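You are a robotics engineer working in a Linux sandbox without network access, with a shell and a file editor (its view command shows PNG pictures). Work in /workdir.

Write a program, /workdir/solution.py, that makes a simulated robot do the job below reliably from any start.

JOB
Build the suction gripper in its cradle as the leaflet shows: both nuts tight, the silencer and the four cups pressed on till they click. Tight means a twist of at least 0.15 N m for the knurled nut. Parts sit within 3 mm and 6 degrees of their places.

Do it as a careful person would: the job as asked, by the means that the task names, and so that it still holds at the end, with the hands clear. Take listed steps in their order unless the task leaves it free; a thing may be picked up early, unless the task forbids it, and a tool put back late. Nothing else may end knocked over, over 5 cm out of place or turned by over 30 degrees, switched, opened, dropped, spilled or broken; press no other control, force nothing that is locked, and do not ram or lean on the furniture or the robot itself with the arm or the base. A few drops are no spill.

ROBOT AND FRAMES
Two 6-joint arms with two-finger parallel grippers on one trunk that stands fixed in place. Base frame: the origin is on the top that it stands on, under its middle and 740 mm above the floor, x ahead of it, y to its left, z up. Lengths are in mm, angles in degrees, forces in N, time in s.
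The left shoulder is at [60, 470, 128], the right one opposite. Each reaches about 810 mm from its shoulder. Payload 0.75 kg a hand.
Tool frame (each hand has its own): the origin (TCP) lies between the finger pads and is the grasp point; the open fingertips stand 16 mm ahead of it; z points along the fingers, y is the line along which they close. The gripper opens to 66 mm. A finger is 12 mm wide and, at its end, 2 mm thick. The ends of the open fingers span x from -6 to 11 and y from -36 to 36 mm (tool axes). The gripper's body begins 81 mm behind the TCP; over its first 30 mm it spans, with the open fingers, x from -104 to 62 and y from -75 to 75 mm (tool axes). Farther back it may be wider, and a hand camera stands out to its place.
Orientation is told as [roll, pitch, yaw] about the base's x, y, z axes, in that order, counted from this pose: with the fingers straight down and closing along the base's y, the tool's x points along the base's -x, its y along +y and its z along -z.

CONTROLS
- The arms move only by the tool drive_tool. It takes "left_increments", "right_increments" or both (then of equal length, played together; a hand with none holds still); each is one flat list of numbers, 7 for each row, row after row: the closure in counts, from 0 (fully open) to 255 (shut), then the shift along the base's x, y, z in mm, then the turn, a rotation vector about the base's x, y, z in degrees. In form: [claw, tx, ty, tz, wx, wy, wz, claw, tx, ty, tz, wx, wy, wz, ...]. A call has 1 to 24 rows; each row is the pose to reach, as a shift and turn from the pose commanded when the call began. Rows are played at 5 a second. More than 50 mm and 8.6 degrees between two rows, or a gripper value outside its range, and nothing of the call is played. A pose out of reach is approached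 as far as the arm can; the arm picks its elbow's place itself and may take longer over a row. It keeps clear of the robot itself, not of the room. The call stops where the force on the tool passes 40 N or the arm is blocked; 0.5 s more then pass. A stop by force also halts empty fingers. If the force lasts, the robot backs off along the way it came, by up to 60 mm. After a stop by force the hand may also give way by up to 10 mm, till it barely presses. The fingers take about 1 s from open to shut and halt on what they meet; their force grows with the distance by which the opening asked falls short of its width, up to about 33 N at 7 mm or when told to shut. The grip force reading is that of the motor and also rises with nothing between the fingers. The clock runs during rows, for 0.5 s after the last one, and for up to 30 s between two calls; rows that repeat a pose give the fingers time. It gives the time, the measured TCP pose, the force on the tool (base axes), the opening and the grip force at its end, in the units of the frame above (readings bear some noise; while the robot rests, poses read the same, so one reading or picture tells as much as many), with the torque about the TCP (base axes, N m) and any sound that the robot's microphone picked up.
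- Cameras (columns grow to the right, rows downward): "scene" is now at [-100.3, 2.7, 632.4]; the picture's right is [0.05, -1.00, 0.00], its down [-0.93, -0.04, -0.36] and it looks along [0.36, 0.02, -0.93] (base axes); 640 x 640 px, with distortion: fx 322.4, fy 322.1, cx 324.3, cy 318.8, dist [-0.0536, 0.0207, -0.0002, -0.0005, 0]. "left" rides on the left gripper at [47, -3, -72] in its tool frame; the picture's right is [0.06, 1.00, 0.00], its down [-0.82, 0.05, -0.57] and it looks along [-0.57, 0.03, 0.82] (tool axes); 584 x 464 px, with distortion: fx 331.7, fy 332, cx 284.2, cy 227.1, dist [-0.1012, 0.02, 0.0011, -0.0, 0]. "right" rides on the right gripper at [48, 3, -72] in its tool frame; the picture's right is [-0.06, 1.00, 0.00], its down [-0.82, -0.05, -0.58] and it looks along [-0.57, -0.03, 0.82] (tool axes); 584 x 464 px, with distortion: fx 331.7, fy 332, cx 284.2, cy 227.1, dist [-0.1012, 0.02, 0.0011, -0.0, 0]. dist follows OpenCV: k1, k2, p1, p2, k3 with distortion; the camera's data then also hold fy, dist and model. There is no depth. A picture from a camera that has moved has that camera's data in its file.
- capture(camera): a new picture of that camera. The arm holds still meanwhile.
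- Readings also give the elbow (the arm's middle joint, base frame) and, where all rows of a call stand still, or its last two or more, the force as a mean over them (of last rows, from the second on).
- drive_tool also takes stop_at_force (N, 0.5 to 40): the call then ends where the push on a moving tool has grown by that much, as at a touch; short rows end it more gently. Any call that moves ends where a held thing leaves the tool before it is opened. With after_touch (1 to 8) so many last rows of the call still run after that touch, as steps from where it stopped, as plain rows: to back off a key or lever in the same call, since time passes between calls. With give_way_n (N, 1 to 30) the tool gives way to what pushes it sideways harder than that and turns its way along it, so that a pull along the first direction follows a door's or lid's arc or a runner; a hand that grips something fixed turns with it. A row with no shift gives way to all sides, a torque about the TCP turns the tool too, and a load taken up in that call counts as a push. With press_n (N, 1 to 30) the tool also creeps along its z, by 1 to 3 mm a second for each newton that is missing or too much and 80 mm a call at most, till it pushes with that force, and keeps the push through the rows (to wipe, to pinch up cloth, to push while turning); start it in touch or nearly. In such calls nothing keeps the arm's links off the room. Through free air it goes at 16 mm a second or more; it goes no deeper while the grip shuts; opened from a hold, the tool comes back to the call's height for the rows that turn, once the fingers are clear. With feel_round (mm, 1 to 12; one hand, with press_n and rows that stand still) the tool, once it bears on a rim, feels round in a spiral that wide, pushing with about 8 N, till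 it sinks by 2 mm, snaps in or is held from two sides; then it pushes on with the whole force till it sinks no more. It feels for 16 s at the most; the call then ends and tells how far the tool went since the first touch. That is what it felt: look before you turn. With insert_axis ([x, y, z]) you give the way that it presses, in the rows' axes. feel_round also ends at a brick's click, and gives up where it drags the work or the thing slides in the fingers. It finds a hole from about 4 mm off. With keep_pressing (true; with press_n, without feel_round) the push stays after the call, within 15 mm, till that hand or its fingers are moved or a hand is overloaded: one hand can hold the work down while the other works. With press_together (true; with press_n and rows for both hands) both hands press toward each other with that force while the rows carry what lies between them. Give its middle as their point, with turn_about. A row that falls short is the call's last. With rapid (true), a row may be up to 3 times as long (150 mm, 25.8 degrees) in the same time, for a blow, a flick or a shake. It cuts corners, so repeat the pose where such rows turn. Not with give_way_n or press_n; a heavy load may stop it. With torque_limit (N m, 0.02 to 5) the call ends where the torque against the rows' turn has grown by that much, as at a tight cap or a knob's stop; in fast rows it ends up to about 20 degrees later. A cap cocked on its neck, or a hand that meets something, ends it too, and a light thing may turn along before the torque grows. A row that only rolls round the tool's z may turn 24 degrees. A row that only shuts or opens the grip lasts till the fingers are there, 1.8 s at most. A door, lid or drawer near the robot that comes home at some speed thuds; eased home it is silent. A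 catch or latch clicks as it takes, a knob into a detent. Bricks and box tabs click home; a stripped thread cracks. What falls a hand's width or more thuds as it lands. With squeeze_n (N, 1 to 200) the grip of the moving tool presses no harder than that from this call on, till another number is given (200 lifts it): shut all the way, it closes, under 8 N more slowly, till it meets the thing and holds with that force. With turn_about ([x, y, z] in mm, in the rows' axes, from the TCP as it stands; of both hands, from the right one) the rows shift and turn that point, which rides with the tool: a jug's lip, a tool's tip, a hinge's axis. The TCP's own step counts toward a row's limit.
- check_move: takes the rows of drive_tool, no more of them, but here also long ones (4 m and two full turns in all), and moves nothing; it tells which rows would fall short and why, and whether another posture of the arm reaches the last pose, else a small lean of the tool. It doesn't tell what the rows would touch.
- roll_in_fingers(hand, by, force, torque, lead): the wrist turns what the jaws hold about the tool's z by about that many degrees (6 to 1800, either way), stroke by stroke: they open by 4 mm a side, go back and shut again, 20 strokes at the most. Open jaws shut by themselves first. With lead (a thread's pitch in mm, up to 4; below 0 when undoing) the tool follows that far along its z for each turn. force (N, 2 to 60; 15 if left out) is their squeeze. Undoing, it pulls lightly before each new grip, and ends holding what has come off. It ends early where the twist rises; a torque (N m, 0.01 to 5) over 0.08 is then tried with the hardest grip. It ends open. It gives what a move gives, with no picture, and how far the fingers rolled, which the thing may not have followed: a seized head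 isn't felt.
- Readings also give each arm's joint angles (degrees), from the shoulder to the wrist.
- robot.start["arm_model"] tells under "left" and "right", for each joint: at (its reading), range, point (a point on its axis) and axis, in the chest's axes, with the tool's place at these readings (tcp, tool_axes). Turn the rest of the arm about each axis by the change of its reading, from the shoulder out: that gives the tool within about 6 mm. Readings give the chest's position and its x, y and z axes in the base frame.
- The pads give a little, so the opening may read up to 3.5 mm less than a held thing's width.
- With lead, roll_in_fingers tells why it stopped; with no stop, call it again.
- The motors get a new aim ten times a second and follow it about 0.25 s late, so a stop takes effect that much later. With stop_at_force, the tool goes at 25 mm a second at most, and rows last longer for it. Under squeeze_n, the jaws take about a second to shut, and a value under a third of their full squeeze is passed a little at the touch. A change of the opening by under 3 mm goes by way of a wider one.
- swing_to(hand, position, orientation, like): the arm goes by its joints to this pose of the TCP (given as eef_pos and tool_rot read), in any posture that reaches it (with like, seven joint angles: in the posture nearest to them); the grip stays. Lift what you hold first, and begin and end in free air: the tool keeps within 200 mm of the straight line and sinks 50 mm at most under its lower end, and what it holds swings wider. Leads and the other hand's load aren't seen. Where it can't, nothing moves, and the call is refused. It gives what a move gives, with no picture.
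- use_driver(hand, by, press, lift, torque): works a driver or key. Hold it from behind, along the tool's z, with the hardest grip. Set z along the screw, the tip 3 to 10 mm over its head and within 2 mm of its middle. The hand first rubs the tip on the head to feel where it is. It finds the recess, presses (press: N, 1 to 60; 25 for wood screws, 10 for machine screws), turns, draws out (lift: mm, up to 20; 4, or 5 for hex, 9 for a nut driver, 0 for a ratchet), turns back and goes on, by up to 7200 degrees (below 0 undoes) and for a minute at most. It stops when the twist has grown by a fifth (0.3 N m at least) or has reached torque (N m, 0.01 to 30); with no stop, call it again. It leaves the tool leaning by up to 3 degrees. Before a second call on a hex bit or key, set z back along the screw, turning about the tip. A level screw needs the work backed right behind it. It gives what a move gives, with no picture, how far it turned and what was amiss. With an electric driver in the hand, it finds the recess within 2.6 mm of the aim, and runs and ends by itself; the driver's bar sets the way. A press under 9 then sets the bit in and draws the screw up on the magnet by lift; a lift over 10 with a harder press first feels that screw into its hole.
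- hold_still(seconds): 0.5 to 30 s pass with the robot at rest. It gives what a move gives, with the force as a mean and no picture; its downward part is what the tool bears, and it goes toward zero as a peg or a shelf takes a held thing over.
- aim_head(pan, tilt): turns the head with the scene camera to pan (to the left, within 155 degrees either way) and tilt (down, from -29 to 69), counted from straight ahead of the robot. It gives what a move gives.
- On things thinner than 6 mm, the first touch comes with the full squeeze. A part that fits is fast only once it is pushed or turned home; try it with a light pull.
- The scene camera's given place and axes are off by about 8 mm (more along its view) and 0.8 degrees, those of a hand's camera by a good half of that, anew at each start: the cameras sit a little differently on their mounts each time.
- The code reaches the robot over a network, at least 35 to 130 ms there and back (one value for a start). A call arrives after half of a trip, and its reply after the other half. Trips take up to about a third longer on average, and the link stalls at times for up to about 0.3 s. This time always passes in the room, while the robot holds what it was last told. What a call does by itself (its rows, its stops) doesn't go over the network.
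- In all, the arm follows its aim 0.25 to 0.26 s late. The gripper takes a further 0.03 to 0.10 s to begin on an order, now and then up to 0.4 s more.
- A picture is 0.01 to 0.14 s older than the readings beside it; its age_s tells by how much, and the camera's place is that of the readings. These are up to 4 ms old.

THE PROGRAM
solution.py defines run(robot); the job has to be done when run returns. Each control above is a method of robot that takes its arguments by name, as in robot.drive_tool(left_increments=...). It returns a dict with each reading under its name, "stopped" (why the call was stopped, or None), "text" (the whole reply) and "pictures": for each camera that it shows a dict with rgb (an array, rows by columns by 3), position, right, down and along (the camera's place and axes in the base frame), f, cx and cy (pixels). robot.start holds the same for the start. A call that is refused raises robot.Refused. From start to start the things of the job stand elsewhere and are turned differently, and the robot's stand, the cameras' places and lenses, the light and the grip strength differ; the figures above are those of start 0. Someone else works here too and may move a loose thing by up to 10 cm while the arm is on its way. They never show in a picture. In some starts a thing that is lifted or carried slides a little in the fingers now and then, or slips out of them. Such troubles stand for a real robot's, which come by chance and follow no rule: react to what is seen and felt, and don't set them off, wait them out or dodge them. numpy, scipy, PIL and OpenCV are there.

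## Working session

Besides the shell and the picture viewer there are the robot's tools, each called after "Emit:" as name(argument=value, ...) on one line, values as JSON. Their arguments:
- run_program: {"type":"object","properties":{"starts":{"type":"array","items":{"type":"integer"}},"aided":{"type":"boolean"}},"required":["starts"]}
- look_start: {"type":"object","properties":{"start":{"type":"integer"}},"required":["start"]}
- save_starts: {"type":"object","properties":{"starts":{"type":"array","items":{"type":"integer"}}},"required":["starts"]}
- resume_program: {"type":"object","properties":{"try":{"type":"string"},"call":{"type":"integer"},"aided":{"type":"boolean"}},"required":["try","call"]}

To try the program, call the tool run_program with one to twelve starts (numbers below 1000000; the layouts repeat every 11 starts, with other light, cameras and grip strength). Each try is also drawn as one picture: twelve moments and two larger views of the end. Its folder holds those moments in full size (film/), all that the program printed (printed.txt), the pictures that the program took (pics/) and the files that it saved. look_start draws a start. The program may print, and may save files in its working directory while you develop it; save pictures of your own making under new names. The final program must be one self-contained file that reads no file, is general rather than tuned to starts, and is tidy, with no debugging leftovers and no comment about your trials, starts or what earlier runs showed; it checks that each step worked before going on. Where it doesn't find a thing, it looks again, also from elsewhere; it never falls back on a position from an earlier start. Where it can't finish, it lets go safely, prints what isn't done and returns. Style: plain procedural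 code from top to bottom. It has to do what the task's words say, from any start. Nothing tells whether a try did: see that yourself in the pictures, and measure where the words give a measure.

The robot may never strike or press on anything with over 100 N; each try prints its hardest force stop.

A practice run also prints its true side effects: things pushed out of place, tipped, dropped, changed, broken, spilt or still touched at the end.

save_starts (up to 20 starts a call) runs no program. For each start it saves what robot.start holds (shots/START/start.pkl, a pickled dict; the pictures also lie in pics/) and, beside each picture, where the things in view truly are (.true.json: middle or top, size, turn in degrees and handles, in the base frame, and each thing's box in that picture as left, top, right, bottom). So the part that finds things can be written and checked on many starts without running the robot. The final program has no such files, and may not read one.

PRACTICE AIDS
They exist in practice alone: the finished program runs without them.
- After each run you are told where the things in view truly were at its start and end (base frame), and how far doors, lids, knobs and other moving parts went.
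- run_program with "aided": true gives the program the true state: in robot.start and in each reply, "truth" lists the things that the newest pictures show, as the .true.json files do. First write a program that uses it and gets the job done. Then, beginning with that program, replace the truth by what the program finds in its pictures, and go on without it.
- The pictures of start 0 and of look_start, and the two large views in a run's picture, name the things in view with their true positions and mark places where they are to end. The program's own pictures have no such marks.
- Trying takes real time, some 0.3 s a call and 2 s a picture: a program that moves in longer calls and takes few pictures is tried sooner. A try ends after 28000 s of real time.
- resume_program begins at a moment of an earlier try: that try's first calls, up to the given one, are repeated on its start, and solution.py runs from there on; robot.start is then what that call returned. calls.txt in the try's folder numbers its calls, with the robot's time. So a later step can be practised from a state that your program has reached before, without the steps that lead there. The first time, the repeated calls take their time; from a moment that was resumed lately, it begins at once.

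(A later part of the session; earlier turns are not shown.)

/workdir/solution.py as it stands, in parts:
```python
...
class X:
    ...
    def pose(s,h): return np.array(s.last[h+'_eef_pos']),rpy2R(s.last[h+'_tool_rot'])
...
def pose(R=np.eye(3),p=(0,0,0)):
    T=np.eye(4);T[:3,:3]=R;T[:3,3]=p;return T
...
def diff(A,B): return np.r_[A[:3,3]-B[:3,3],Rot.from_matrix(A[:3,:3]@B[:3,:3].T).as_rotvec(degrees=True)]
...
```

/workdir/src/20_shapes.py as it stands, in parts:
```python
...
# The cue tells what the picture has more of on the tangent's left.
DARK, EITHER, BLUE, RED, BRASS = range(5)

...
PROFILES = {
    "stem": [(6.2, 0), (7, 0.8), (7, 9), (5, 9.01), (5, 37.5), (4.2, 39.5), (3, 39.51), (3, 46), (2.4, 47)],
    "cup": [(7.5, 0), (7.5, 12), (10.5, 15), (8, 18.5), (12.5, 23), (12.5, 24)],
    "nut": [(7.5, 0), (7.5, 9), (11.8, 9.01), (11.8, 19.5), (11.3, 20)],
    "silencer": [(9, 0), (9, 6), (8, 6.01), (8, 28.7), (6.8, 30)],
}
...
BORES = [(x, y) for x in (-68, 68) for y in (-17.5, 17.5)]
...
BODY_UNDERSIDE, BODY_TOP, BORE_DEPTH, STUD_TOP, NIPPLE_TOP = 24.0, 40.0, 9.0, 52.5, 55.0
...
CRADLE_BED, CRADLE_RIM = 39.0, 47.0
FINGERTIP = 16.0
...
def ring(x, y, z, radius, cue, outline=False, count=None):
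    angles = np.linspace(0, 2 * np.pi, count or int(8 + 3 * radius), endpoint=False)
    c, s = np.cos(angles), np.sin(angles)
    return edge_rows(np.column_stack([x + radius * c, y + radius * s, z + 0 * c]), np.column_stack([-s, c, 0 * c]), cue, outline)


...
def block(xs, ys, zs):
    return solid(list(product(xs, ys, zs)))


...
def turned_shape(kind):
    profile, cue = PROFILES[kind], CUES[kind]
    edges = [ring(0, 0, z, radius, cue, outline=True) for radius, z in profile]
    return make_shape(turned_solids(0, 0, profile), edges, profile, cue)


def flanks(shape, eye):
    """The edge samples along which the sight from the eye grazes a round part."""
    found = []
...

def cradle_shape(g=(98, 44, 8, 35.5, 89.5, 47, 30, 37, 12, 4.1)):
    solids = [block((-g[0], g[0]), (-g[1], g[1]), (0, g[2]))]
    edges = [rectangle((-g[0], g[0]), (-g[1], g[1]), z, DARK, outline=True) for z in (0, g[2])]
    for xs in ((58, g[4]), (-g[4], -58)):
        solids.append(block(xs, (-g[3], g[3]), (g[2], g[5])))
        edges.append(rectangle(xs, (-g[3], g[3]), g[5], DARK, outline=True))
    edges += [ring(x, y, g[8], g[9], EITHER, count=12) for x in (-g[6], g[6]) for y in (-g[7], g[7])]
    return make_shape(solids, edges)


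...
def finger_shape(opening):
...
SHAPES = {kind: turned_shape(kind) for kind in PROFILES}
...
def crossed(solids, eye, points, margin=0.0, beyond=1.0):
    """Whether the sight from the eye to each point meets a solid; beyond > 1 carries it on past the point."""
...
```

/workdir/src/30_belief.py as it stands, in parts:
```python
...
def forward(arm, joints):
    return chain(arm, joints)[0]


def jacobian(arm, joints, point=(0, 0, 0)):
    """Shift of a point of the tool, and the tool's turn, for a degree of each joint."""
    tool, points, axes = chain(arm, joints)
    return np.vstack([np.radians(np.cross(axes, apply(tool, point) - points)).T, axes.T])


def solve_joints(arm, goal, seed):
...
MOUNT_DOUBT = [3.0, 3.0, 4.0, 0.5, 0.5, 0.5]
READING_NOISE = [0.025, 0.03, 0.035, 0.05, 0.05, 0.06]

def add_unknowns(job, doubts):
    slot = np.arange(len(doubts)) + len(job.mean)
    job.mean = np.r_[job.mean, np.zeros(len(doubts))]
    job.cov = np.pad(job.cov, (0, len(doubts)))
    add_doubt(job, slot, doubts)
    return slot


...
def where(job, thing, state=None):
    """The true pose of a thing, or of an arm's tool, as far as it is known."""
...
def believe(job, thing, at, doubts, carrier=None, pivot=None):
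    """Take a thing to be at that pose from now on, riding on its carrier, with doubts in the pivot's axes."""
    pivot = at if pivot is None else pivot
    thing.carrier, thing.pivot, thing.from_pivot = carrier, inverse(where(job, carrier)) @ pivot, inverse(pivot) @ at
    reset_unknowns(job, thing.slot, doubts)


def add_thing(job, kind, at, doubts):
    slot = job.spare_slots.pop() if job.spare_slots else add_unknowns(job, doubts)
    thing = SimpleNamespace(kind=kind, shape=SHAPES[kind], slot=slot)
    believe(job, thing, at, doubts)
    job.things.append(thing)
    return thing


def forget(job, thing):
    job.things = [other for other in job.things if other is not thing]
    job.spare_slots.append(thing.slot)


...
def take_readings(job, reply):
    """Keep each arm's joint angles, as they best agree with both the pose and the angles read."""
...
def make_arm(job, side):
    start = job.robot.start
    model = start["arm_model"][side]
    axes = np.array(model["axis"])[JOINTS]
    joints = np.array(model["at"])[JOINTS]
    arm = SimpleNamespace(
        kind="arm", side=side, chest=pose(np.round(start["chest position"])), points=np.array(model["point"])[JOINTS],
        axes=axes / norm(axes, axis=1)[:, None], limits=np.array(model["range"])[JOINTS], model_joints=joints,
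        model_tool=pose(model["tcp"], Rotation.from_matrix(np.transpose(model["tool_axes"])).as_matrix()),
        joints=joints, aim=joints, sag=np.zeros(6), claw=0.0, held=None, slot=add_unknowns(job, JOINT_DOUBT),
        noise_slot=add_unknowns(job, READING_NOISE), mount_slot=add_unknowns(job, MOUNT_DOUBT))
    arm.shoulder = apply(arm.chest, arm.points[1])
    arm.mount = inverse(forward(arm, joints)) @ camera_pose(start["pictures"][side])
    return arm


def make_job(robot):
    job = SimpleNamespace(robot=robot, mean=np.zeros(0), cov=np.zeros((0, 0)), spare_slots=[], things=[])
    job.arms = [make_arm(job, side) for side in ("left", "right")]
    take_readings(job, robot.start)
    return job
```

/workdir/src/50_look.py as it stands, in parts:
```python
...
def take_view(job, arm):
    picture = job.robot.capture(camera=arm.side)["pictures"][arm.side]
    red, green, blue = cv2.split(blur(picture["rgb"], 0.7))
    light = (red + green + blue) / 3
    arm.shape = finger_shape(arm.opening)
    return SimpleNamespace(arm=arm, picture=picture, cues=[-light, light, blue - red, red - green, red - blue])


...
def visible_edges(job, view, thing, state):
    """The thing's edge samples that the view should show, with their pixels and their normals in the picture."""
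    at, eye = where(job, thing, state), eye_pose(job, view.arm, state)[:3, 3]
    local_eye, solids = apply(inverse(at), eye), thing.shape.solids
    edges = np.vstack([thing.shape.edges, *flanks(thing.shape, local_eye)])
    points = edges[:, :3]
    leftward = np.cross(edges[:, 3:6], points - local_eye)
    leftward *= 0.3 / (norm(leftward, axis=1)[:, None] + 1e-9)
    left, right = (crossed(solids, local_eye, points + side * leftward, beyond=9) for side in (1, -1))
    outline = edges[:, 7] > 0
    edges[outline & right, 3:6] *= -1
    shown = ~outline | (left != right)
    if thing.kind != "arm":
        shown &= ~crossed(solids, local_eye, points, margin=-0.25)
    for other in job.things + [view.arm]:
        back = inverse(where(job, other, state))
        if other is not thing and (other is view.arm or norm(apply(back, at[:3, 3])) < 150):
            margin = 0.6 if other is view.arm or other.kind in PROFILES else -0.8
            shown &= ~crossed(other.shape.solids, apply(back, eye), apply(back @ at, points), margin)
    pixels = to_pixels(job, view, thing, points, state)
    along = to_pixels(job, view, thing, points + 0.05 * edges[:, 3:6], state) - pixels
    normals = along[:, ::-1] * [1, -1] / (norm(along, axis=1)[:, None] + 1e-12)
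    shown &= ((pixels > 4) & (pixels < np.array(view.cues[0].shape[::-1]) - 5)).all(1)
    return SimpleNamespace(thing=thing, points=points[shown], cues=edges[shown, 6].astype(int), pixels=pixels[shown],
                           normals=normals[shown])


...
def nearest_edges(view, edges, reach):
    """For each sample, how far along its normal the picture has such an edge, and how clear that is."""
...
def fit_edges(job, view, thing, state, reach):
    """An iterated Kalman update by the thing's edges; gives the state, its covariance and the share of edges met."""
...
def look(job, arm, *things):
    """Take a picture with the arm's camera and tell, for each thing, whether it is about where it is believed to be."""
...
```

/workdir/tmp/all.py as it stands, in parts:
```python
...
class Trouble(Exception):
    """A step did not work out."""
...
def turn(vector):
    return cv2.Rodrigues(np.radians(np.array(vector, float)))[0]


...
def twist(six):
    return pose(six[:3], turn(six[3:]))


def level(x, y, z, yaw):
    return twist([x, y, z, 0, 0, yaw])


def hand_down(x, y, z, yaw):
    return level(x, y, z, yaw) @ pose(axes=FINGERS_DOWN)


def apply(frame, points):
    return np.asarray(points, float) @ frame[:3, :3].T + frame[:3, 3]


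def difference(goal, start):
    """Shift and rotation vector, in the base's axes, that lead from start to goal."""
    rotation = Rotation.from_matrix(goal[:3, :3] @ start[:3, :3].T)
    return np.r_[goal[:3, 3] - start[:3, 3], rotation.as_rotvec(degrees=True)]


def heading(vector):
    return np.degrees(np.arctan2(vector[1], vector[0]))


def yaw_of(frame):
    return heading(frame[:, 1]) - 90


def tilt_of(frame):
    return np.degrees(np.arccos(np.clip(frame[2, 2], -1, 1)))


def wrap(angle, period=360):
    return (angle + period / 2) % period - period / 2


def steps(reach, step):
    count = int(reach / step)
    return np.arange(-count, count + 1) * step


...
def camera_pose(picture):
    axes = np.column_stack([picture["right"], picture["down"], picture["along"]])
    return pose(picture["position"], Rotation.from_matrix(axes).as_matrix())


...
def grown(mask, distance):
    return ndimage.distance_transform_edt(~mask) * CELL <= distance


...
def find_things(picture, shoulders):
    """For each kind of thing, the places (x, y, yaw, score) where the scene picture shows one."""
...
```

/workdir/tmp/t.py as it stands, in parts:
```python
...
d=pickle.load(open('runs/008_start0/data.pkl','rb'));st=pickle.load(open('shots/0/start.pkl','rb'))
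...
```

View /workdir/tmp/a.png

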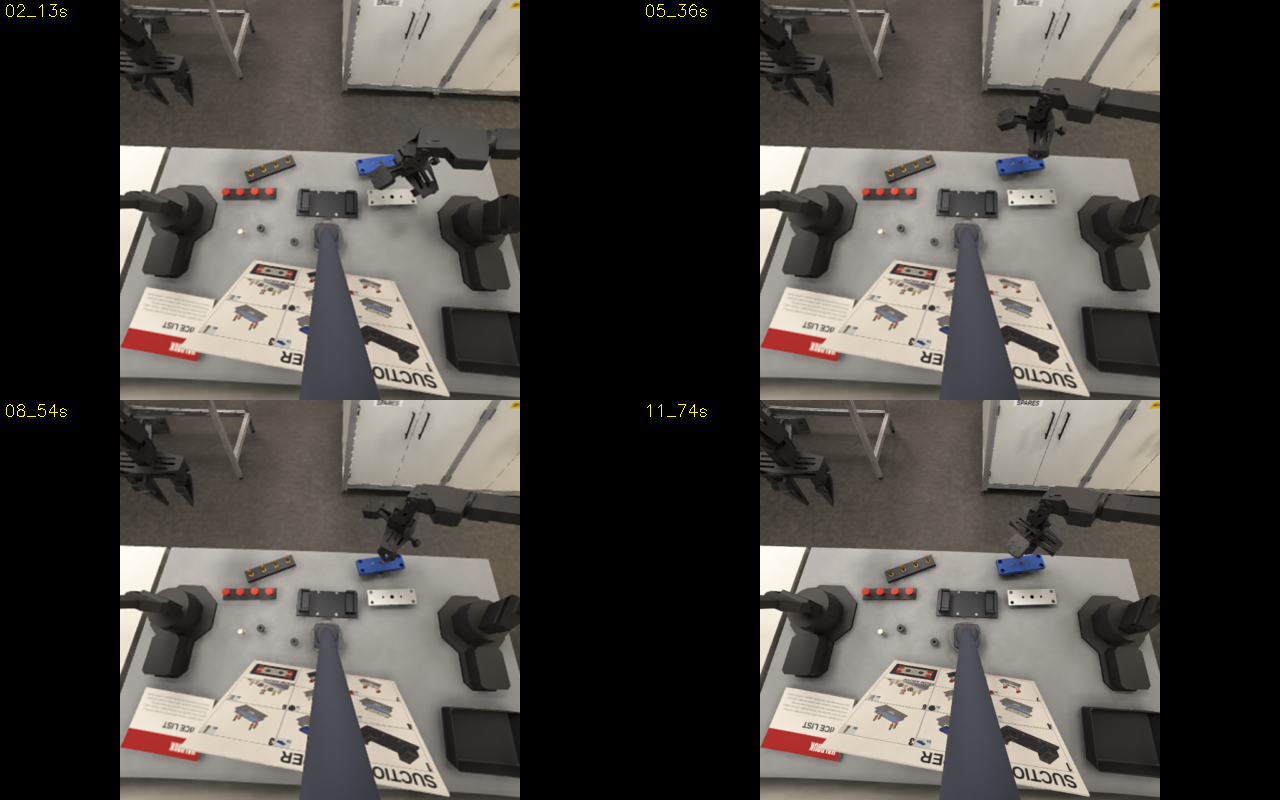

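```bash
cd /workdir; df -h . | tail -1
python3 - <<'E'
import re
p='src/20_shapes.py';s=open(p).read()
s=s.replace('"cup": [(7.5, 0), (7.5, 12), (10.5, 15), (8, 18.5), (12.5, 23), (12.5, 24)]','"cup": [(7.5, 0), (7.5, 10), (11, 13), (8, 17), (12.5, 23), (12.5, 24)]')
s=s.replace('(7.5, 0), (7.5, 9), (11.8, 9.01)','(7.5, 0), (7.5, 8), (11.8, 8.01)')
s=s.replace('DARK, EITHER, BLUE, RED, BRASS = range(5)','DARK, LIGHT, EITHER, BLUE, RED, BRASS = range(6)')
s=s.replace('''    edges = [ring(0, 0, z, radius, cue, outline=True) for radius, z in profile]
''','''    edges = [ring(0, 0, z, radius, cue, outline=True) for radius, z in profile]
    if kind == "nut":
        edges.append(ring(0, 0, 19.5, 3.3, DARK))
    if kind == "silencer":
        edges = [ring(0, 0, 6, 9, LIGHT), ring(0, 0, 29, 7.9, LIGHT)]
''')
s=s.replace('30, 37, 12, 4.1','30, 38, 11, 4.1')
open(p,'w').write(s)
p='src/50_look.py';s=open(p).read()
s=s.replace('cues=[-light, light, blue','cues=[-light, light, light, blue')
s=s.replace('''        shown &= ~crossed(solids, local_eye, points, margin=-0.25)
''','''        shown &= ~crossed(solids, local_eye, points, margin=-0.25) & (points[:, 2] >= thing.sunk)
''')
open(p,'w').write(s)
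p='src/30_belief.py';s=open(p).read()
s=s.replace('shape=SHAPES[kind], slot=slot)','shape=SHAPES[kind], slot=slot, sunk=0.0, fitted=False)')
s=s.replace('aim=joints, sag=np.zeros(6), claw','aim=joints, claw')
s=s.replace('''    take_readings(job, robot.start)
''','''    job.scene_slot = add_unknowns(job, SCENE_DOUBT)
    take_readings(job, robot.start)
''')
s=s.replace('READING_NOISE = ','SCENE_DOUBT = [7.0, 7.0, 12.0, 0.7, 0.7, 0.7]\nREADING_NOISE = ',1)
open(p,'w').write(s)
E
cat > src/45_survey.py <<'E'
# For each kind: how many there are, the height of its foot where it is laid out, and the height of the map it is found on.
STOCK = {"cradle": (1, 0, 18), "body": (1, 0, 32), "plate": (1, 16, 18), "holder": (2, 0, 18), "stem": (4, 6, 32),
         "cup": (4, 8, 32), "nut": (2, 0, 18), "silencer": (1, 0, 32)}


def add_sighting(job, picture, kind, x, y, yaw):
    """Add a thing that the scene picture shows. Its doubt is tied to that of the camera's place."""
    _, foot, height = STOCK[kind]
    ray = apply(inverse(camera_pose(picture)), [x, y, height])

    def spot(error):
        eye = camera_pose(picture) @ twist(error)
        direction = eye[:3, :3] @ ray
        return eye[:3, 3] + direction * (height - eye[2, 3]) / direction[2]

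    error = job.mean[job.scene_slot]
    at = level(*spot(error)[:2], foot, yaw)
    lean = 0.6 if kind in ("stem", "cup") else 0.1
    thing = add_thing(job, kind, at, [3.5, 3.5, 0.15, lean, lean, 0 if kind in PROFILES else 2.5])
    slopes = np.eye(len(job.mean))
    slopes[np.ix_(thing.slot[:3], job.scene_slot)] = at[:3, :3].T @ np.transpose([spot(error + step) - spot(error) for step in np.eye(6)])
    job.cov = slopes @ job.cov @ slopes.T
    thing.sunk = BORE_DEPTH if kind == "stem" else 0.0
    return thing


def survey(job, picture):
    """Replace what is known of the loose things by what the scene picture shows."""
    found, paper = find_things(picture, [arm.shoulder for arm in job.arms])
    for thing in job.things:
        if not thing.fitted:
            forget(job, thing)
    for kind, (count, _, _) in STOCK.items():
        for x, y, yaw, _ in found[kind][:count - sum(thing.kind == kind for thing in job.things)]:
            add_sighting(job, picture, kind, x, y, yaw)
    job.fixtures = fixture_points(job, paper)


def fixture_points(job, paper):
    """Points on the camera's post, on the arms' bases and on the leaflet, which slopes up from its near edge."""
    points = [ring(-0.16 * z, 0, z, 48 if z < 30 else 28, DARK, count=16)[:, :3] for z in range(0, 400, 20)]
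    for arm in job.arms:
        points += [ring(*arm.shoulder[:2], z, 95 if z < 30 else 60, DARK, count=30)[:, :3] for z in range(10, 180, 20)]
    rise = np.minimum(1.4 * ndimage.distance_transform_edt(grown(paper, 10)) * CELL, 270)[::5, ::5]
    points.append(np.stack([MAP_X[::5, ::5], MAP_Y[::5, ::5], rise], -1)[rise > 0])
    return np.vstack(points)


E
cat > src/60_move.py <<'E'
# ---------------------------------------------------------------- moving the arms

# Friction halts each joint this far short of its aim, give or take the landing noise.
DEAD_BAND = np.array([0.13, 0.72, 0.38, 0.15, 0.17, 0.15])
LANDING_NOISE = np.array([0.07, 0.11, 0.13, 0.09, 0.13, 0.12])
FULL_OPENING = 66.0
HAND_BODY = [block((-32, 32), (-75, 75), (-200, -81)), block((-104, 0), (-28, 28), (-160, -65)),
             block((0, 62), (-18, 18), (-110, -57))]


def play(job, arm, aims, **options):
    """Drive the arm through these aims for its joints, one a row."""
    for first in range(0, len(aims), 24):
        start, part = forward(arm, arm.aim), aims[first:first + 24]
        rows = [float(value) for aim in part for value in (arm.claw, *difference(forward(arm, aim), start))]
        reply = job.robot.drive_tool(**{f"{arm.side}_increments": rows}, **options)
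        take_readings(job, reply)
        arm.aim = arm.joints if reply["stopped"] else part[-1]
        if reply["stopped"]:
            raise Trouble(reply["stopped"])
    return reply


def joints_for(job, arm, goal):
    """The joint readings at which the tool truly has that pose."""
    swing = -heading(goal[:2, 3] - arm.shoulder[:2])
    seed = [swing, 10, 110, 0, 60, wrap(yaw_of(goal) + swing)]
    joints = solve_joints(arm, goal, seed) - job.mean[arm.slot]
    if (joints < arm.limits[:, 0] + 2).any() or (joints > arm.limits[:, 1] - 2).any():
        raise Trouble("a pose is out of the arm's reach")
    return joints


def straight_path(arm, start, target, pace):
    """Joint angles that ease the tool along a straight line, by at most pace mm a row."""
    ends = forward(arm, start)[:3, 3], forward(arm, target)[:3, 3]
    count = int(2 + 1.6 * max(norm(ends[1] - ends[0]) / pace, norm(jacobian(arm, start)[3:] @ (target - start)) / 7,
                              abs(target - start).max() / 9))
    path = []
    for share in (1 - np.cos(np.linspace(0, np.pi, count + 1))) / 2:
        between = start + share * (target - start)
        path.append(solve_joints(arm, pose(ends[0] + share * (ends[1] - ends[0]), forward(arm, between)[:3, :3]), between))
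    return np.array(path)


def follow(job, arm, path, free=True):
    """Lead the joints along a path, each aim ahead by its dead band, and leave them unloaded at its end."""
    leads = DEAD_BAND * np.clip(np.diff(path, axis=0) / 0.002, -1, 1)
    aims = list(path[1:] + leads)
    reply = play(job, arm, aims + aims[-1:] * 2 + [path[-1]])
    if free:
        # Where a joint has landed tells where its aim truly is.
        missed = arm.joints - path[-1]
        moved = abs(leads[-1]) > DEAD_BAND / 2
        arm.aim = arm.aim + moved * missed * np.clip(abs(missed) / (5 * LANDING_NOISE), 0.4, 1)
        arm.aim = np.clip(arm.aim, arm.joints - DEAD_BAND, arm.joints + DEAD_BAND)
    return reply


def glide(job, arm, goal, pace=35.0, free=True):
    return follow(job, arm, straight_path(arm, arm.joints, joints_for(job, arm, goal), pace), free)


def settle(job, arm, target, tolerance, point=(0, 0, FINGERTIP)):
    """Nudge single joints till a point of the tool is as near to where the target would put it as the tolerance asks."""
    for _ in range(14):
        slopes = jacobian(arm, arm.joints, point) / np.array(tolerance)[:, None]
        error = slopes @ (target - arm.joints)
        if abs(error).max() < 1:
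            return
        plans = []
        for chosen in (list(chosen) for count in range(1, 7) for chosen in combinations(range(6), count)):
            change = np.zeros(6)
            change[chosen] = np.linalg.lstsq(slopes[:, chosen], error, rcond=None)[0]
            plans.append((2 * norm(error - slopes @ change) ** 2 + norm((slopes * LANDING_NOISE)[:, chosen]) ** 2, change))
        follow(job, arm, np.array([arm.joints, arm.joints + min(plans, key=lambda plan: plan[0])[1]]))


def raised(at, height):
    return pose((0, 0, height)) @ at


def travel(job, arm, goal):
    """Go up, across and down to the goal, well round the camera's post."""
    here = where(job, arm)
    height = max(150.0, min(here[2, 3], goal[2, 3]))
    stops = [raised(at, max(height - at[2, 3], 0)) for at in (here, goal)]
    between = np.linspace(here[:2, 3], goal[:2, 3], 20)
    if norm(between[0] - between[-1]) > 90 and norm(between, axis=1).min() < 170 and between[:, 0].min() < 70:
        side = np.sign(arm.shoulder[1])
        stops.insert(1, hand_down(130, 220 * side, height, -70 * side))
    for stop in stops:
        if abs(difference(stop, where(job, arm))).max() > 8 and abs(difference(stop, goal)).max() > 8:
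            glide(job, arm, stop)
    glide(job, arm, goal)


def park(job, arm):
    travel(job, arm, hand_down(330, arm.shoulder[1], 220, 0))


def set_fingers(job, arm, opening, **options):
    arm.claw = 255 * (1 - opening / FULL_OPENING)
    return play(job, arm, [arm.aim] * 3, **options)


def gap(solids, points):
    return min((points @ body.faces[:, :3].T + body.faces[:, 3]).max(1).min(initial=99) for body in solids)


def room_for_hand(job, tool, opening, ignored):
    """The gap between the hand at that pose and all else; the less well known fixtures count as nearer."""
    back, solids = inverse(tool), finger_shape(opening).solids + HAND_BODY
    gaps = [gap(solids, apply(back @ where(job, thing), thing.shape.edges[:, :3])) for thing in job.things
            if thing is not ignored and norm(where(job, thing)[:2, 3] - tool[:2, 3]) < 160]
    return min(gaps + [gap(solids, apply(back, job.fixtures)) / 3])


def can_reach(job, arm, goal):
    try:
        path = straight_path(arm, arm.joints, joints_for(job, arm, goal), 1000)
    except Trouble:
        return False
    return True


def easy_yaw(arm, at):
    return heading(at[:2, 3] - arm.shoulder[:2])


def roomiest(job, arm, tools, opening, ignored):
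    """Of these poses of the tool, the one in reach that best unites room for the hand with an easy wrist."""
    def merit(tool):
        return min(room_for_hand(job, tool, opening, ignored), 9) - abs(wrap(yaw_of(tool) - easy_yaw(arm, tool))) / 30

    for tool in sorted(tools, key=merit, reverse=True):
        if can_reach(job, arm, tool):
            return tool
    raise Trouble("a place is out of the arm's reach")


E
cat > src/70_task.py <<'E'
# ---------------------------------------------------------------- the job

# For each part: its height, the height of the fingertips over its foot, its width there, and how far it slides onto its seat.
PARTS = {"body": (55, 27, 54, 8), "stem": (47, 20, 10, 9), "plate": (6, 1, 54, 31), "nut": (20, 9, 24, 6),
         "silencer": (30, 12, 16, 9), "cup": (24, 10, 24, 7.5)}
PARTS = {kind: SimpleNamespace(height=a, tips=b, width=c, depth=d) for kind, (a, b, c, d) in PARTS.items()}
TIP_MIDDLE = 3.9


def loose(job, kind):
    return [thing for thing in job.things if thing.kind == kind and not thing.fitted]


def arm_for(job, thing):
    return min(job.arms, key=lambda arm: norm(arm.shoulder - where(job, thing)[:3, 3]))


def grips_on(arm, kind, at):
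    """The poses of the tool in which it can hold a part that stands at that pose."""
    easy = easy_yaw(arm, at)
    yaws = easy + steps(135, 15) if kind in PROFILES else [easy + wrap(yaw_of(at) - easy, 180)]
    middle = 0 if kind == "nut" else TIP_MIDDLE
    return [hand_down(*apply(at, (0, 0, PARTS[kind].tips)), yaw) @ pose((-middle, 0, -FINGERTIP)) for yaw in yaws]


def study(job, arm, thing, views):
    """Look at a long thing from several sides, which also shows how the arm's readings are off."""
    for ahead, aside, height, swing in views:
        at = where(job, thing)
        yaw = easy_yaw(arm, at) + swing * np.sign(arm.shoulder[1])
        travel(job, arm, hand_down(*at[:2, 3], height, yaw) @ pose((ahead, aside, 0)))
        if not look(job, arm, arm, thing)[1]:
            raise Trouble(f"the {thing.kind} is not where it was seen")


def fetch(job, arm, thing):
    part = PARTS[thing.kind]
    opening = min(part.width + 14, FULL_OPENING)
    set_fingers(job, arm, FULL_OPENING)
    for height in (75, 12):
        grip = roomiest(job, arm, grips_on(arm, thing.kind, where(job, thing)), opening, thing)
        (travel if height > 50 else glide)(job, arm, raised(grip, part.height - part.tips + height))
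        if not look(job, arm, arm, thing)[1]:
            raise Trouble(f"the {thing.kind} is not where it was seen")
        if height > 50:
            set_fingers(job, arm, opening)
    grip = min(grips_on(arm, thing.kind, where(job, thing)), key=lambda tool: norm(difference(tool, grip)))
    glide(job, arm, raised(grip, part.height - part.tips + 4), 8)
    glide(job, arm, grip, 8)
    settle(job, arm, joints_for(job, arm, grip), [0.6, 0.6, 0.6, 0.6, 0.6, 1])
    look(job, arm, thing)
    before = where(job, thing)
    set_fingers(job, arm, 0)
    tool = where(job, arm)
    local = inverse(tool) @ before
    tips = apply(local, (0, 0, part.tips))
    pitch = np.degrees(np.arctan2(-local[0, 2], -local[2, 2]))
    at = tool @ twist([tips[0], 0, tips[2], 0, pitch, 0]) @ pose(axes=FINGERS_DOWN) @ pose((0, 0, -part.tips))
    believe(job, thing, at, [0.5, 0.4, 0.5, 0.7, 2, 0 if thing.kind in PROFILES else 1], arm, at @ pose((0, 0, part.tips)))
    arm.held, thing.sunk = thing, 0
    glide(job, arm, raised(tool, 14), 3)
    glide(job, arm, raised(tool, 70))
    look(job, arm, arm, thing)


def seat_pose(job, arm, carrier, seat):
    """The pose of the tool that puts the held part on its seat with the least turn."""
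    thing, at = arm.held, where(job, carrier) @ pose(seat)
    now = where(job, thing)
    spin = wrap(yaw_of(now) - yaw_of(at))
    spin = spin if thing.kind in PROFILES else 180 * round(spin / 180)
    return at @ level(0, 0, 0, spin) @ inverse(now) @ where(job, arm)


def height_over(job, thing, carrier, seat):
    return (inverse(where(job, carrier) @ pose(seat)) @ where(job, thing))[2, 3]


def present(job, arm, carrier, seat):
    thing = arm.held
    part = PARTS[thing.kind]
    grip = roomiest(job, arm, grips_on(arm, thing.kind, where(job, carrier) @ pose(seat)), part.width + 10, thing)
    travel(job, arm, raised(grip, part.depth + 35))
    look(job, arm, thing, carrier)
    glide(job, arm, raised(seat_pose(job, arm, carrier, seat), part.depth + 12), 8)
    look(job, arm, thing, carrier)
    mouth = joints_for(job, arm, raised(seat_pose(job, arm, carrier, seat), part.depth))
    foot = (inverse(where(job, arm)) @ where(job, thing))[:3, 3]
    up = np.eye(6)[1] / jacobian(arm, mouth, foot)[2, 1]
    follow(job, arm, straight_path(arm, arm.joints, mouth + 3.5 * up, 4))
    settle(job, arm, mouth + 3.5 * up, [0.25, 0.25, 1.0, 0.7, 0.7, 3 if thing.kind in PROFILES else 0.25], foot)
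    look(job, arm, thing, carrier)
    left = height_over(job, thing, carrier, seat) - part.depth
    follow(job, arm, np.linspace(arm.joints, arm.joints - (left + 5) * up, 8), free=False)
    return part.depth - height_over(job, thing, carrier, seat)


def let_go(job, arm, carrier, seat):
    thing = arm.held
    play(job, arm, [arm.joints] * 2)
    set_fingers(job, arm, min(PARTS[thing.kind].width + 10, FULL_OPENING))
    believe(job, thing, where(job, carrier) @ pose(seat), [0.4, 0.4, 0.3, 0.5, 0.5, 0 if thing.kind in PROFILES else 0.3], carrier)
    arm.held, thing.fitted = None, True
    glide(job, arm, raised(where(job, arm), 50), 10)
    look(job, arm, thing)


def run(robot):
    job = make_job(robot)
    survey(job, robot.start["pictures"]["scene"])
    for arm in job.arms:
        park(job, arm)
        look(job, arm, arm)
    body, cradle = loose(job, "body")[0], loose(job, "cradle")[0]
    arm = arm_for(job, body)
    views = [(55, 0, 170, 10), (40, 0, 150, 60), (50, 0, 150, -15)]
    study(job, arm, body, views)
    study(job, arm, cradle, views)
    fetch(job, arm, body)
    seat = (0, 0, CRADLE_BED - BODY_UNDERSIDE)
    print("sank", present(job, arm, cradle, seat))
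    glide(job, arm, raised(seat_pose(job, arm, cradle, seat), -3), 2, free=False)
    print("left", height_over(job, body, cradle, seat))
    let_go(job, arm, cradle, seat)
    park(job, arm)
    arm = arm_for(job, loose(job, "stem")[0])
    study(job, arm, body, views)
    for x, y in BORES:
        thing, seat = loose(job, "stem")[0], (x, y, BODY_TOP - BORE_DEPTH)
        fetch(job, arm, thing)
        print("sank", present(job, arm, body, seat))
        glide(job, arm, raised(seat_pose(job, arm, body, seat), -2), 2, free=False)
        print("left", height_over(job, thing, body, seat))
        let_go(job, arm, body, seat)
    park(job, arm)
E
cat > dev/wrap.py <<'E'


# ======== development wrapper
import pickle as _pk, time as _tm, os as _os, sys as _sys, traceback as _tb
np.set_printoptions(precision=2, suppress=True, linewidth=190)
_N={'gripper body':'body','retaining plate':'plate','cup stem':'stem','suction cup':'cup','knurled nut':'nut','exhaust silencer':'silencer'}
_S=SimpleNamespace(n=0,log=[],truth=None,job=None,out='.',f=None,draw=True,t=0)
_print=print
def note(*a):
    _S.f.write(f'[{_S.n}] '+' '.join(str(round(x,2)) if isinstance(x,float) else str(x) for x in a)+'\n');_S.f.flush()
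def print(*a):
    note('PRINT',*a);_print(f'[{_S.n}]',*(round(x,2) if isinstance(x,float) else x for x in a))
def _stack():
    f=_sys._getframe(2);o=[]
    while f and f.f_code.co_name!='run':
        if not f.f_code.co_name.startswith(('_','<')): o.append(f.f_code.co_name)
        f=f.f_back
    return '/'.join(o[::-1])
class _Proxy:
    def __init__(s,r): s._r=r;s.start=r.start;s.Refused=r.Refused
    def __getattr__(s,name):
        def _call(**k):
            try: o=getattr(s._r,name)(**k)
            except s.Refused as e:
                _S.log.append((name,k,str(e)));_S.n+=1;note('REFUSED',name,e);raise
            _S.n+=1
            c=dict(o);c['pictures']={n:{**p,'rgb':cv2.imencode('.png',p['rgb'])[1]} for n,p in o.get('pictures',{}).items()}
            _S.log.append((name,k,c));_S.t=o.get('time_s',_S.t)
            if name=='capture': _S.truth=o.get('truth')
            elif name!='check_move':
                h=k.get('hand') or ('left' if 'left_increments' in k else 'right')
                extra={a:b for a,b in o.items() if b and not a.startswith(('left_','right_','chest','head')) and a not in('text','pictures','truth','time_s','stops so far')}
                if h+'_eef_pos' in o: note('   ',_stack(),h[0],o[h+'_eef_pos'],o[h+'_tool_rot'],'F',o[h+'_wrist_force'],'w',o[h+'_width'],o[h+'_grasp_force'],{a:b for a,b in k.items() if 'incr' not in a} or '',extra or '')
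            return o
        return _call
def _overlay(job,view,thing,txt,W=300):
    e=visible_edges(job,view,thing,job.mean)
    rgb=(255*(view.picture['rgb'][:,:,::-1]/255.)**.7).astype(np.uint8)
    P=e.pixels;c=(P.min(0)+P.max(0))/2 if len(P) else np.array([292,232])
    need=np.ptp(P,axis=0).max()+50 if len(P) else 584
    z=W/max(need,110);o=c-W/z/2
    im=cv2.warpAffine(rgb,np.array([[z,0,-o[0]*z],[0,z,-o[1]*z]]),(W,W),flags=cv2.INTER_CUBIC)
    if len(P):
        off,cl=nearest_edges(view,e,2.)
        for p,a,b in zip((P-o)*z,off,cl): cv2.circle(im,tuple(np.rint(p*8).astype(int).tolist()),7,(0,255,0) if abs(a)<.9 and b>.2 else (255,0,255),-1,cv2.LINE_AA,3)
    cv2.putText(im,txt,(3,14),0,.5,(0,255,255),1);return im
_recognise=recognise
def recognise(job,view,thing,*a,**k):
    _S.job=job;before=where(job,thing);t0=_tm.process_time()
    ok=_recognise(job,view,thing,*a,**k);dt=_tm.process_time()-t0
    share=fit_edges(job,view,thing,job.mean,2)[2];at=where(job,thing);txt=''
    if thing.kind=='arm': txt=f'{job.mean[thing.slot]} {job.mean[thing.mount_slot]}'
    else:
        txt=f'at {at[:3,3]} yaw {yaw_of(at):.1f} tilt {tilt_of(at):.1f} moved {difference(at,before)} slot {job.mean[thing.slot]}'
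        T=[t for t in _S.truth or [] if _N.get(t['name'])==thing.kind]
        if T:
            c=apply(at,(0,0,PARTS[thing.kind].height/2));t=min(T,key=lambda t:norm(t['centre']-c));txt+=f" ERR {c-t['centre']} t{t['tilt']}"
    note('SEE',thing.kind,'ok' if ok else 'MISS',f'{share:.2f}',txt,f'{dt:.1f}s')
    if _S.draw and (thing.kind!='arm' or not ok):
        cv2.imwrite(f'{_S.out}/ov/{_S.n:04d}_{thing.kind}.jpg',_overlay(job,view,thing,f"{_S.n} {thing.kind} {share:.2f}{'' if ok else ' MISS'}"))
    return ok
_settle=settle
def settle(job,arm,target,tolerance,point=(0,0,FINGERTIP)):
    n=_S.n;r=_settle(job,arm,target,tolerance,point);note('SETTLE',_S.n-n,jacobian(arm,arm.joints,point)@(target-arm.joints));return r
_run=run
def run(robot):
    _os.makedirs(_S.out+'/ov',exist_ok=True);_S.f=open(_S.out+'/notes.txt','w');t0=_tm.time()
    try: _run(_Proxy(robot))
    except BaseException: note(_tb.format_exc());raise
    finally:
        _print('calls',_S.n,'robot s',_S.t,'real s',round(_tm.time()-t0))
        if _S.out=='.': _pk.dump((robot.start,_S.log),open('log.pkl','wb'))
E
cat > dev/mk.sh <<'E'
#!/bin/bash
cd /workdir; cat src/*.py $@ dev/wrap.py > solution.py; python3 -c "import solution"
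E
chmod +x dev/mk.sh; dev/mk.sh
cat > dev/dry.py <<'E'
# kinematic dry run: finds python errors before a real try
import sys,pickle;sys.path.insert(0,'/workdir')
import solution as S,numpy as np
class R:
    class Refused(Exception): pass
    def __init__(s,n):
        s.start=pickle.load(open(f'/workdir/shots/{n}/start.pkl','rb'));s.o={k:v for k,v in s.start.items() if k not in('pictures','arm_model','truth')};s.o['stopped']=None
        s.j=S.make_job(s)
    def capture(s,camera): return dict(pictures={camera:s.start['pictures'][camera]})
    def drive_tool(s,**k):
        for a in s.j.arms:
            if a.side+'_increments' in k:
                T=S.forward(a,a.joints);L=T
                for r in np.reshape(k[a.side+'_increments'],(-1,7)):
                    G=S.pose(T[:3,3]+r[1:4],S.turn(r[4:])@T[:3,:3]);d=S.difference(G,L);L=G
                    assert S.norm(d[:3])<50 and S.norm(d[3:])<8.6,d
                    a.joints=S.solve_joints(a,G,a.joints)
                s.o.update({a.side+'_eef_pos':G[:3,3].round(1),a.side+'_tool_rot':S.Rotation.from_matrix(G[:3,:3]@S.FINGERS_DOWN).as_euler('xyz',degrees=True).round(1),a.side+'_joint angles':np.insert(a.joints,2,0),a.side+'_width':66*(1-r[0]/255)})
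        return dict(s.o)
S.recognise=lambda *a,**k:True
S._S.out='/workdir/tmp/dry'
for n in eval(sys.argv[1]): S._S.n=0;S.run(R(n))
E
python3 dev/dry.py "[7]"
```

```text
/dev/vda        252G  2.0G   80G   3% /
calls 1 robot s 0.0 real s 4Traceback (most recent call last):
  File "/workdir/dev/dry.py", line 22, in <module>
    for n in eval(sys.argv[1]): S._S.n=0;S.run(R(n))
                                         ~~~~~^^^^^^
  File "/workdir/solution.py", line 1109, in run
    try: _run(_Proxy(robot))
         ~~~~^^^^^^^^^^^^^^^
  File "/workdir/solution.py", line 1018, in run
    park(job, arm)
    ~~~~^^^^^^^^^^
  File "/workdir/solution.py", line 864, in park
    travel(job, arm, hand_down(330, arm.shoulder[1], 220, 0))
    ~~~~~~^^^^^^^^^^^^^^^^^^^^^^^^^^^^^^^^^^^^^^^^^^^^^^^^^^^
  File "/workdir/solution.py", line 860, in travel
    glide(job, arm, goal)
    ~~~~~^^^^^^^^^^^^^^^^
  File "/workdir/solution.py", line 826, in glide
    return follow(job, arm, straight_path(arm, arm.joints, joints_for(job, arm, goal), pace), free)
  File "/workdir/solution.py", line 815, in follow
    reply = play(job, arm, aims + aims[-1:] * 2 + [path[-1]])
  File "/workdir/solution.py", line 781, in play
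    reply = job.robot.drive_tool(**{f"{arm.side}_increments": rows}, **options)
  File "/workdir/solution.py", line 1073, in _call
    extra={a:b for a,b in o.items() if b and not a.startswith(('left_','right_','chest','head')) and a not in('text','pictures','truth','time_s','stops so far')}
                                       ^
ValueError: The truth value of an array with more than one element is ambiguous. Use a.any() or a.all()
```

```bash
cd /workdir; sed -i "s/if b and not a.startswith(('left_','right_','chest','head')) and a not in('text','pictures','truth','time_s','stops so far')/if not a.startswith(('left_','right_','chest','head')) and a not in('text','pictures','truth','time_s','stops so far') and b is not None/" dev/wrap.py; dev/mk.sh; python3 dev/dry.py "[7]"; head -20 tmp/dry/notes.txt
```

```text
[42] sank 4.97
[43] left -3.0
calls 55 robot s 0.0 real s 5
[1]     park/travel/glide/follow/play l [329.8 470.2 220.1] [ 0.1 -0.   0. ] F [-0.8, -1.0, -0.4] w 66.0 0.0  
[3]     park/travel/glide/follow/play r [ 330.2 -470.   220.1] [ 0. -0. -0.] F [0.4, 0.2, -0.4] w 66.0 0.1  
[5]     study/travel/glide/follow/play l [ 11.9 280.5 169.5] [  0.    0.2 -91.5] F [-0.8, -1.0, -0.4] w 66.0 0.0  
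[6]     study/travel/glide/follow/play l [ 13.1 283.1 170. ] [  0.   -0.  -91.2] F [-0.8, -1.0, -0.4] w 66.0 0.0  
[8]     study/travel/glide/follow/play l [-18.1 254.4 150. ] [  0.   -0.  -41.2] F [-0.8, -1.0, -0.4] w 66.0 0.0  
[10]     study/travel/glide/follow/play l [ 34.1 272.9 150. ] [   0.    -0.  -116.2] F [-0.8, -1.0, -0.4] w 66.0 0.0  
[12]     study/travel/glide/follow/play l [130. 220. 150.] [  0.  -0. -70.] F [-0.8, -1.0, -0.4] w 66.0 0.0  
[13]     study/travel/glide/follow/play l [106.3 110.1 170. ] [  0.   -0.  -71.2] F [-0.8, -1.0, -0.4] w 66.0 0.0  
[15]     study/travel/glide/follow/play l [ 86.8  72.4 150. ] [  0.   -0.  -21.2] F [-0.8, -1.0, -0.4] w 66.0 0.0  
[17]     study/travel/glide/follow/play l [129.4 107.7 150. ] [  0.   -0.  -96.2] F [-0.8, -1.0, -0.4] w 66.0 0.0  
[19]     fetch/set_fingers/play l [129.4 107.7 150. ] [  0.   -0.  -96.2] F [-0.8, -1.0, -0.4] w 66.0 0.0  
[20]     fetch/travel/glide/follow/play l [130.1 220.  150. ] [  0.  -0. -70.] F [-0.8, -1.0, -0.4] w 66.0 0.0  
[21]     fetch/travel/glide/follow/play l [ 13.5 224.4 146. ] [  0.  -0. -68.] F [-0.8, -1.0, -0.4] w 66.0 0.0  
[23]     fetch/set_fingers/play l [ 13.5 224.4 146. ] [  0.  -0. -68.] F [-0.8, -1.0, -0.4] w 66.0 0.0  
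[24]     fetch/glide/follow/play l [ 13.5 224.4  83. ] [  0.  -0. -68.] F [-0.8, -1.0, -0.4] w 66.0 0.0  
[26]     fetch/glide/follow/play l [ 13.5 224.4  75. ] [  0.  -0. -68.] F [-0.8, -1.0, -0.4] w 66.0 0.0  
[27]     fetch/glide/follow/play l [ 13.5 224.4  43. ] [  0.  -0. -68.] F [-0.8, -1.0, -0.4] w 66.0 0.0  
[27] SETTLE 0 [-0.02 -0.01  0.   -0.    0.   -0.  ]
[29]     fetch/set_fingers/play l [ 13.5 224.4  43. ] [  0.  -0. -68.] F [-0.8, -1.0, -0.4] w 0.0 0.0  
[30]     fetch/glide/follow/play l [ 13.5 224.4  57. ] [  0.  -0. -68.] F [-0.8, -1.0, -0.4] w 0.0 0.0  Traceback (most recent call last):
  File "/workdir/dev/dry.py", line 22, in <module>
    for n in eval(sys.argv[1]): S._S.n=0;S.run(R(n))
                                         ~~~~~^^^^^^
  File "/workdir/solution.py", line 1109, in run
    try: _run(_Proxy(robot))
         ~~~~^^^^^^^^^^^^^^^
  File "/workdir/solution.py", line 1033, in run
    study(job, arm, body, views)
    ~~~~~^^^^^^^^^^^^^^^^^^^^^^^
  File "/workdir/solution.py", line 937, in study
    travel(job, arm, hand_down(*at[:2, 3], height, yaw) @ pose((ahead, aside, 0)))
    ~~~~~~^^^^^^^^^^^^^^^^^^^^^^^^^^^^^^^^^^^^^^^^^^^^^^^^^^^^^^^^^^^^^^^^^^^^^^^^
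  File "/workdir/solution.py", line 860, in travel
    glide(job, arm, goal)
    ~~~~~^^^^^^^^^^^^^^^^
  File "/workdir/solution.py", line 826, in glide
    return follow(job, arm, straight_path(arm, arm.joints, joints_for(job, arm, goal), pace), free)
                                                           ~~~~~~~~~~^^^^^^^^^^^^^^^^
  File "/workdir/solution.py", line 795, in joints_for
    raise Trouble("a pose is out of the arm's reach")
solution.Trouble: a pose is out of the arm's reach
```

```bash
cd /workdir; python3 - <<'E'
import pickle
st=pickle.load(open('shots/7/start.pkl','rb'));print(st['arm_model']['right']);print(st['right_joint angles'],st['right_eef_pos'],st['right_tool_rot'])
L=pickle.load(open('runs/004_start7/log.pkl','rb'))
seen=set()
for n,k,o in L:
    if n.startswith('check'):
        t=tuple(sorted(o))
        if t not in seen: seen.add(t);print({a:b for a,b in o.items() if a!='truth'})
E
```

```text
{'at': [20.43, -15.0, 0.0, 89.03, -0.04, 106.64, 20.31], 'range': [[-175.0, 175.0], [-104.0, 70.0], [0.0, 0.0], [2.0, 178.0], [-175.0, 175.0], [-105.0, 126.0], [-175.0, 175.0]], 'point': [[60.0, -470.0, -48.0], [60.0, -470.0, 0.0], [60.0, -470.0, 0.0], [41.2, -477.0, 305.2], [221.3, -409.9, 360.3], [311.4, -376.3, 387.8], [310.3, -376.8, 283.0]], 'axis': [[0.0, 0.0, 1.0], [-0.3491, 0.9371, 0.0], [0.0, 0.0, 0.0], [-0.3491, 0.9371, 0.0], [0.9009, 0.3357, 0.2751], [-0.3489, 0.9371, -0.0007], [-0.0108, -0.0048, -0.9999]], 'slides': [False, False, False, False, False, False, False], 'tcp': [309.4, -377.3, 188.0], 'tool_axes': [[-0.9999, -0.0012, 0.01], [-0.0012, 1.0, -0.0048], [-0.01, -0.0048, -0.9999]]}
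[20.4, -15.0, 0.0, 89.0, 0.0, 106.6, 20.3] [309.6, -377.4, 316.1] [-0.3, 0.6, 0.1]
```

```bash
cd /workdir; python3 - <<'E'
p='src/60_move.py';s=open(p).read()
s=s.replace('''    swing = -heading(goal[:2, 3] - arm.shoulder[:2])
    seed = [swing, 10, 110, 0, 60, wrap(yaw_of(goal) + swing)]
''','''    swing = easy_yaw(arm, goal)
    seed = [-arm.sign * swing, 10, 110, 0, 60, arm.sign * wrap(yaw_of(goal) - swing)]
''')
s=s.replace('''        side = np.sign(arm.shoulder[1])
        stops.insert(1, hand_down(130, 220 * side, height, -70 * side))''','''        stops.insert(1, hand_down(130, 220 * arm.sign, height, -70 * arm.sign))''')
open(p,'w').write(s)
p='src/30_belief.py';s=open(p).read()
s=s.replace('''    arm.mount =''','''    arm.sign = np.sign(arm.shoulder[1])
    arm.mount =''')
open(p,'w').write(s)
p='src/70_task.py';s=open(p).read()
s=s.replace('np.sign(arm.shoulder[1])','arm.sign')
open(p,'w').write(s)
E
dev/mk.sh; python3 dev/dry.py "[7,0]" | tail -3
```

```text
[111] sank 4.95
[112] left -2.0
calls 131 robot s 0.0 real s 7Traceback (most recent call last):
  File "/workdir/dev/dry.py", line 22, in <module>
    for n in eval(sys.argv[1]): S._S.n=0;S.run(R(n))
                                         ~~~~~^^^^^^
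  File "/workdir/solution.py", line 1109, in run
    try: _run(_Proxy(robot))
         ~~~~^^^^^^^^^^^^^^^
  File "/workdir/solution.py", line 1037, in run
    print("sank", present(job, arm, body, seat))
                  ~~~~~~~^^^^^^^^^^^^^^^^^^^^^^
  File "/workdir/solution.py", line 988, in present
    grip = roomiest(job, arm, grips_on(arm, thing.kind, where(job, carrier) @ pose(seat)), part.width + 10, thing)
  File "/workdir/solution.py", line 904, in roomiest
    raise Trouble("a place is out of the arm's reach")
solution.Trouble: a place is out of the arm's reach
```

Emit:
run_program(starts=[7], aided=true)

```text
start 7: the program crashed; ended at 323 s after 176 calls; force stops 0; side effects: sg stem2 is still touched; picture: runs/009_start7/film.png
truly, at the start (base frame, mm): gripper body middle [19.0, 223.0, 27.0], turned -67.0 degrees; retaining plate middle [145.0, 290.0, 19.0], turned -76.0 degrees; cup stem middle [1.0, -149.0, 30.0], turned -72.0 degrees; cup stem middle [15.0, -192.0, 30.0], turned -72.0 degrees; cup stem middle [29.0, -235.0, 30.0], turned -72.0 degrees; cup stem middle [43.0, -277.0, 30.0], turned -72.0 degrees; suction cup middle [132.0, -136.0, 20.0], turned -95.0 degrees; suction cup middle [128.0, -184.0, 20.0], turned -95.0 degrees; suction cup middle [124.0, -232.0, 20.0], turned -95.0 degrees; suction cup middle [119.0, -280.0, 20.0], turned -95.0 degrees; knurled nut middle [208.0, -145.0, 10.0], turned -62.0 degrees; knurled nut middle [205.0, -193.0, 10.0], turned -83.0 degrees; exhaust silencer middle [227.0, -292.0, 15.0], turned -69.0 degrees; black antistatic tote middle [500.0, 480.0, 28.0], turned -92.0 degrees; price list book middle [500.0, -370.0, 8.0], turned -96.0 degrees; plate rest middle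 [145.0, 290.0, 8.0], turned 14.0 degrees
truly, at the end (base frame, mm): gripper body middle [135.0, 50.0, 39.0], turned -90.0 degrees; retaining plate middle [145.0, 290.0, 19.0], turned -76.0 degrees; cup stem middle [153.0, -18.0, 66.0], turned -139.0 degrees; cup stem middle [118.0, -18.0, 66.0], turned -86.0 degrees; cup stem middle [29.0, -236.0, 98.0], turned -72.0 degrees; cup stem middle [43.0, -277.0, 30.0], turned -72.0 degrees; suction cup middle [132.0, -136.0, 20.0], turned -95.0 degrees; suction cup middle [128.0, -184.0, 20.0], turned -95.0 degrees; suction cup middle [124.0, -232.0, 20.0], turned -95.0 degrees; suction cup middle [119.0, -280.0, 20.0], turned -95.0 degrees; knurled nut middle [208.0, -145.0, 10.0], turned -62.0 degrees; knurled nut middle [205.0, -193.0, 10.0], turned -83.0 degrees; exhaust silencer middle [227.0, -292.0, 15.0], turned -69.0 degrees; stem holder middle [22.0, -213.0, 8.0], turned -72.0 degrees; cup holder middle [126.0, -208.0, 7.0], turned -95.0 degrees; black antistatic tote middle [500.0, 480.0, 28.0], turned -92.0 degrees
[68] sank 3.93
[69] left -1.68
[110] sank 1.99
[111] left -0.8
[155] sank 1.77
[156] left 0.22
calls 176 robot s 322.7 real s 388
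Traceback (most recent call last):
  File "solution.py", line 1109, in run
    try: _run(_Proxy(robot))
         ~~~~^^^^^^^^^^^^^^^
  File "solution.py", line 1037, in run
    print("sank", present(job, arm, body, seat))
                  ~~~~~~~^^^^^^^^^^^^^^^^^^^^^^
  File "solution.py", line 988, in present
    grip = roomiest(job, arm, grips_on(arm, thing.kind, where(job, carrier) @ pose(seat)), part.width + 10, thing)
  File "solution.py", line 904, in roomiest
    raise Trouble("a place is out of the arm's reach")
<run_path>.Trouble: a place is out of the arm's reach
```

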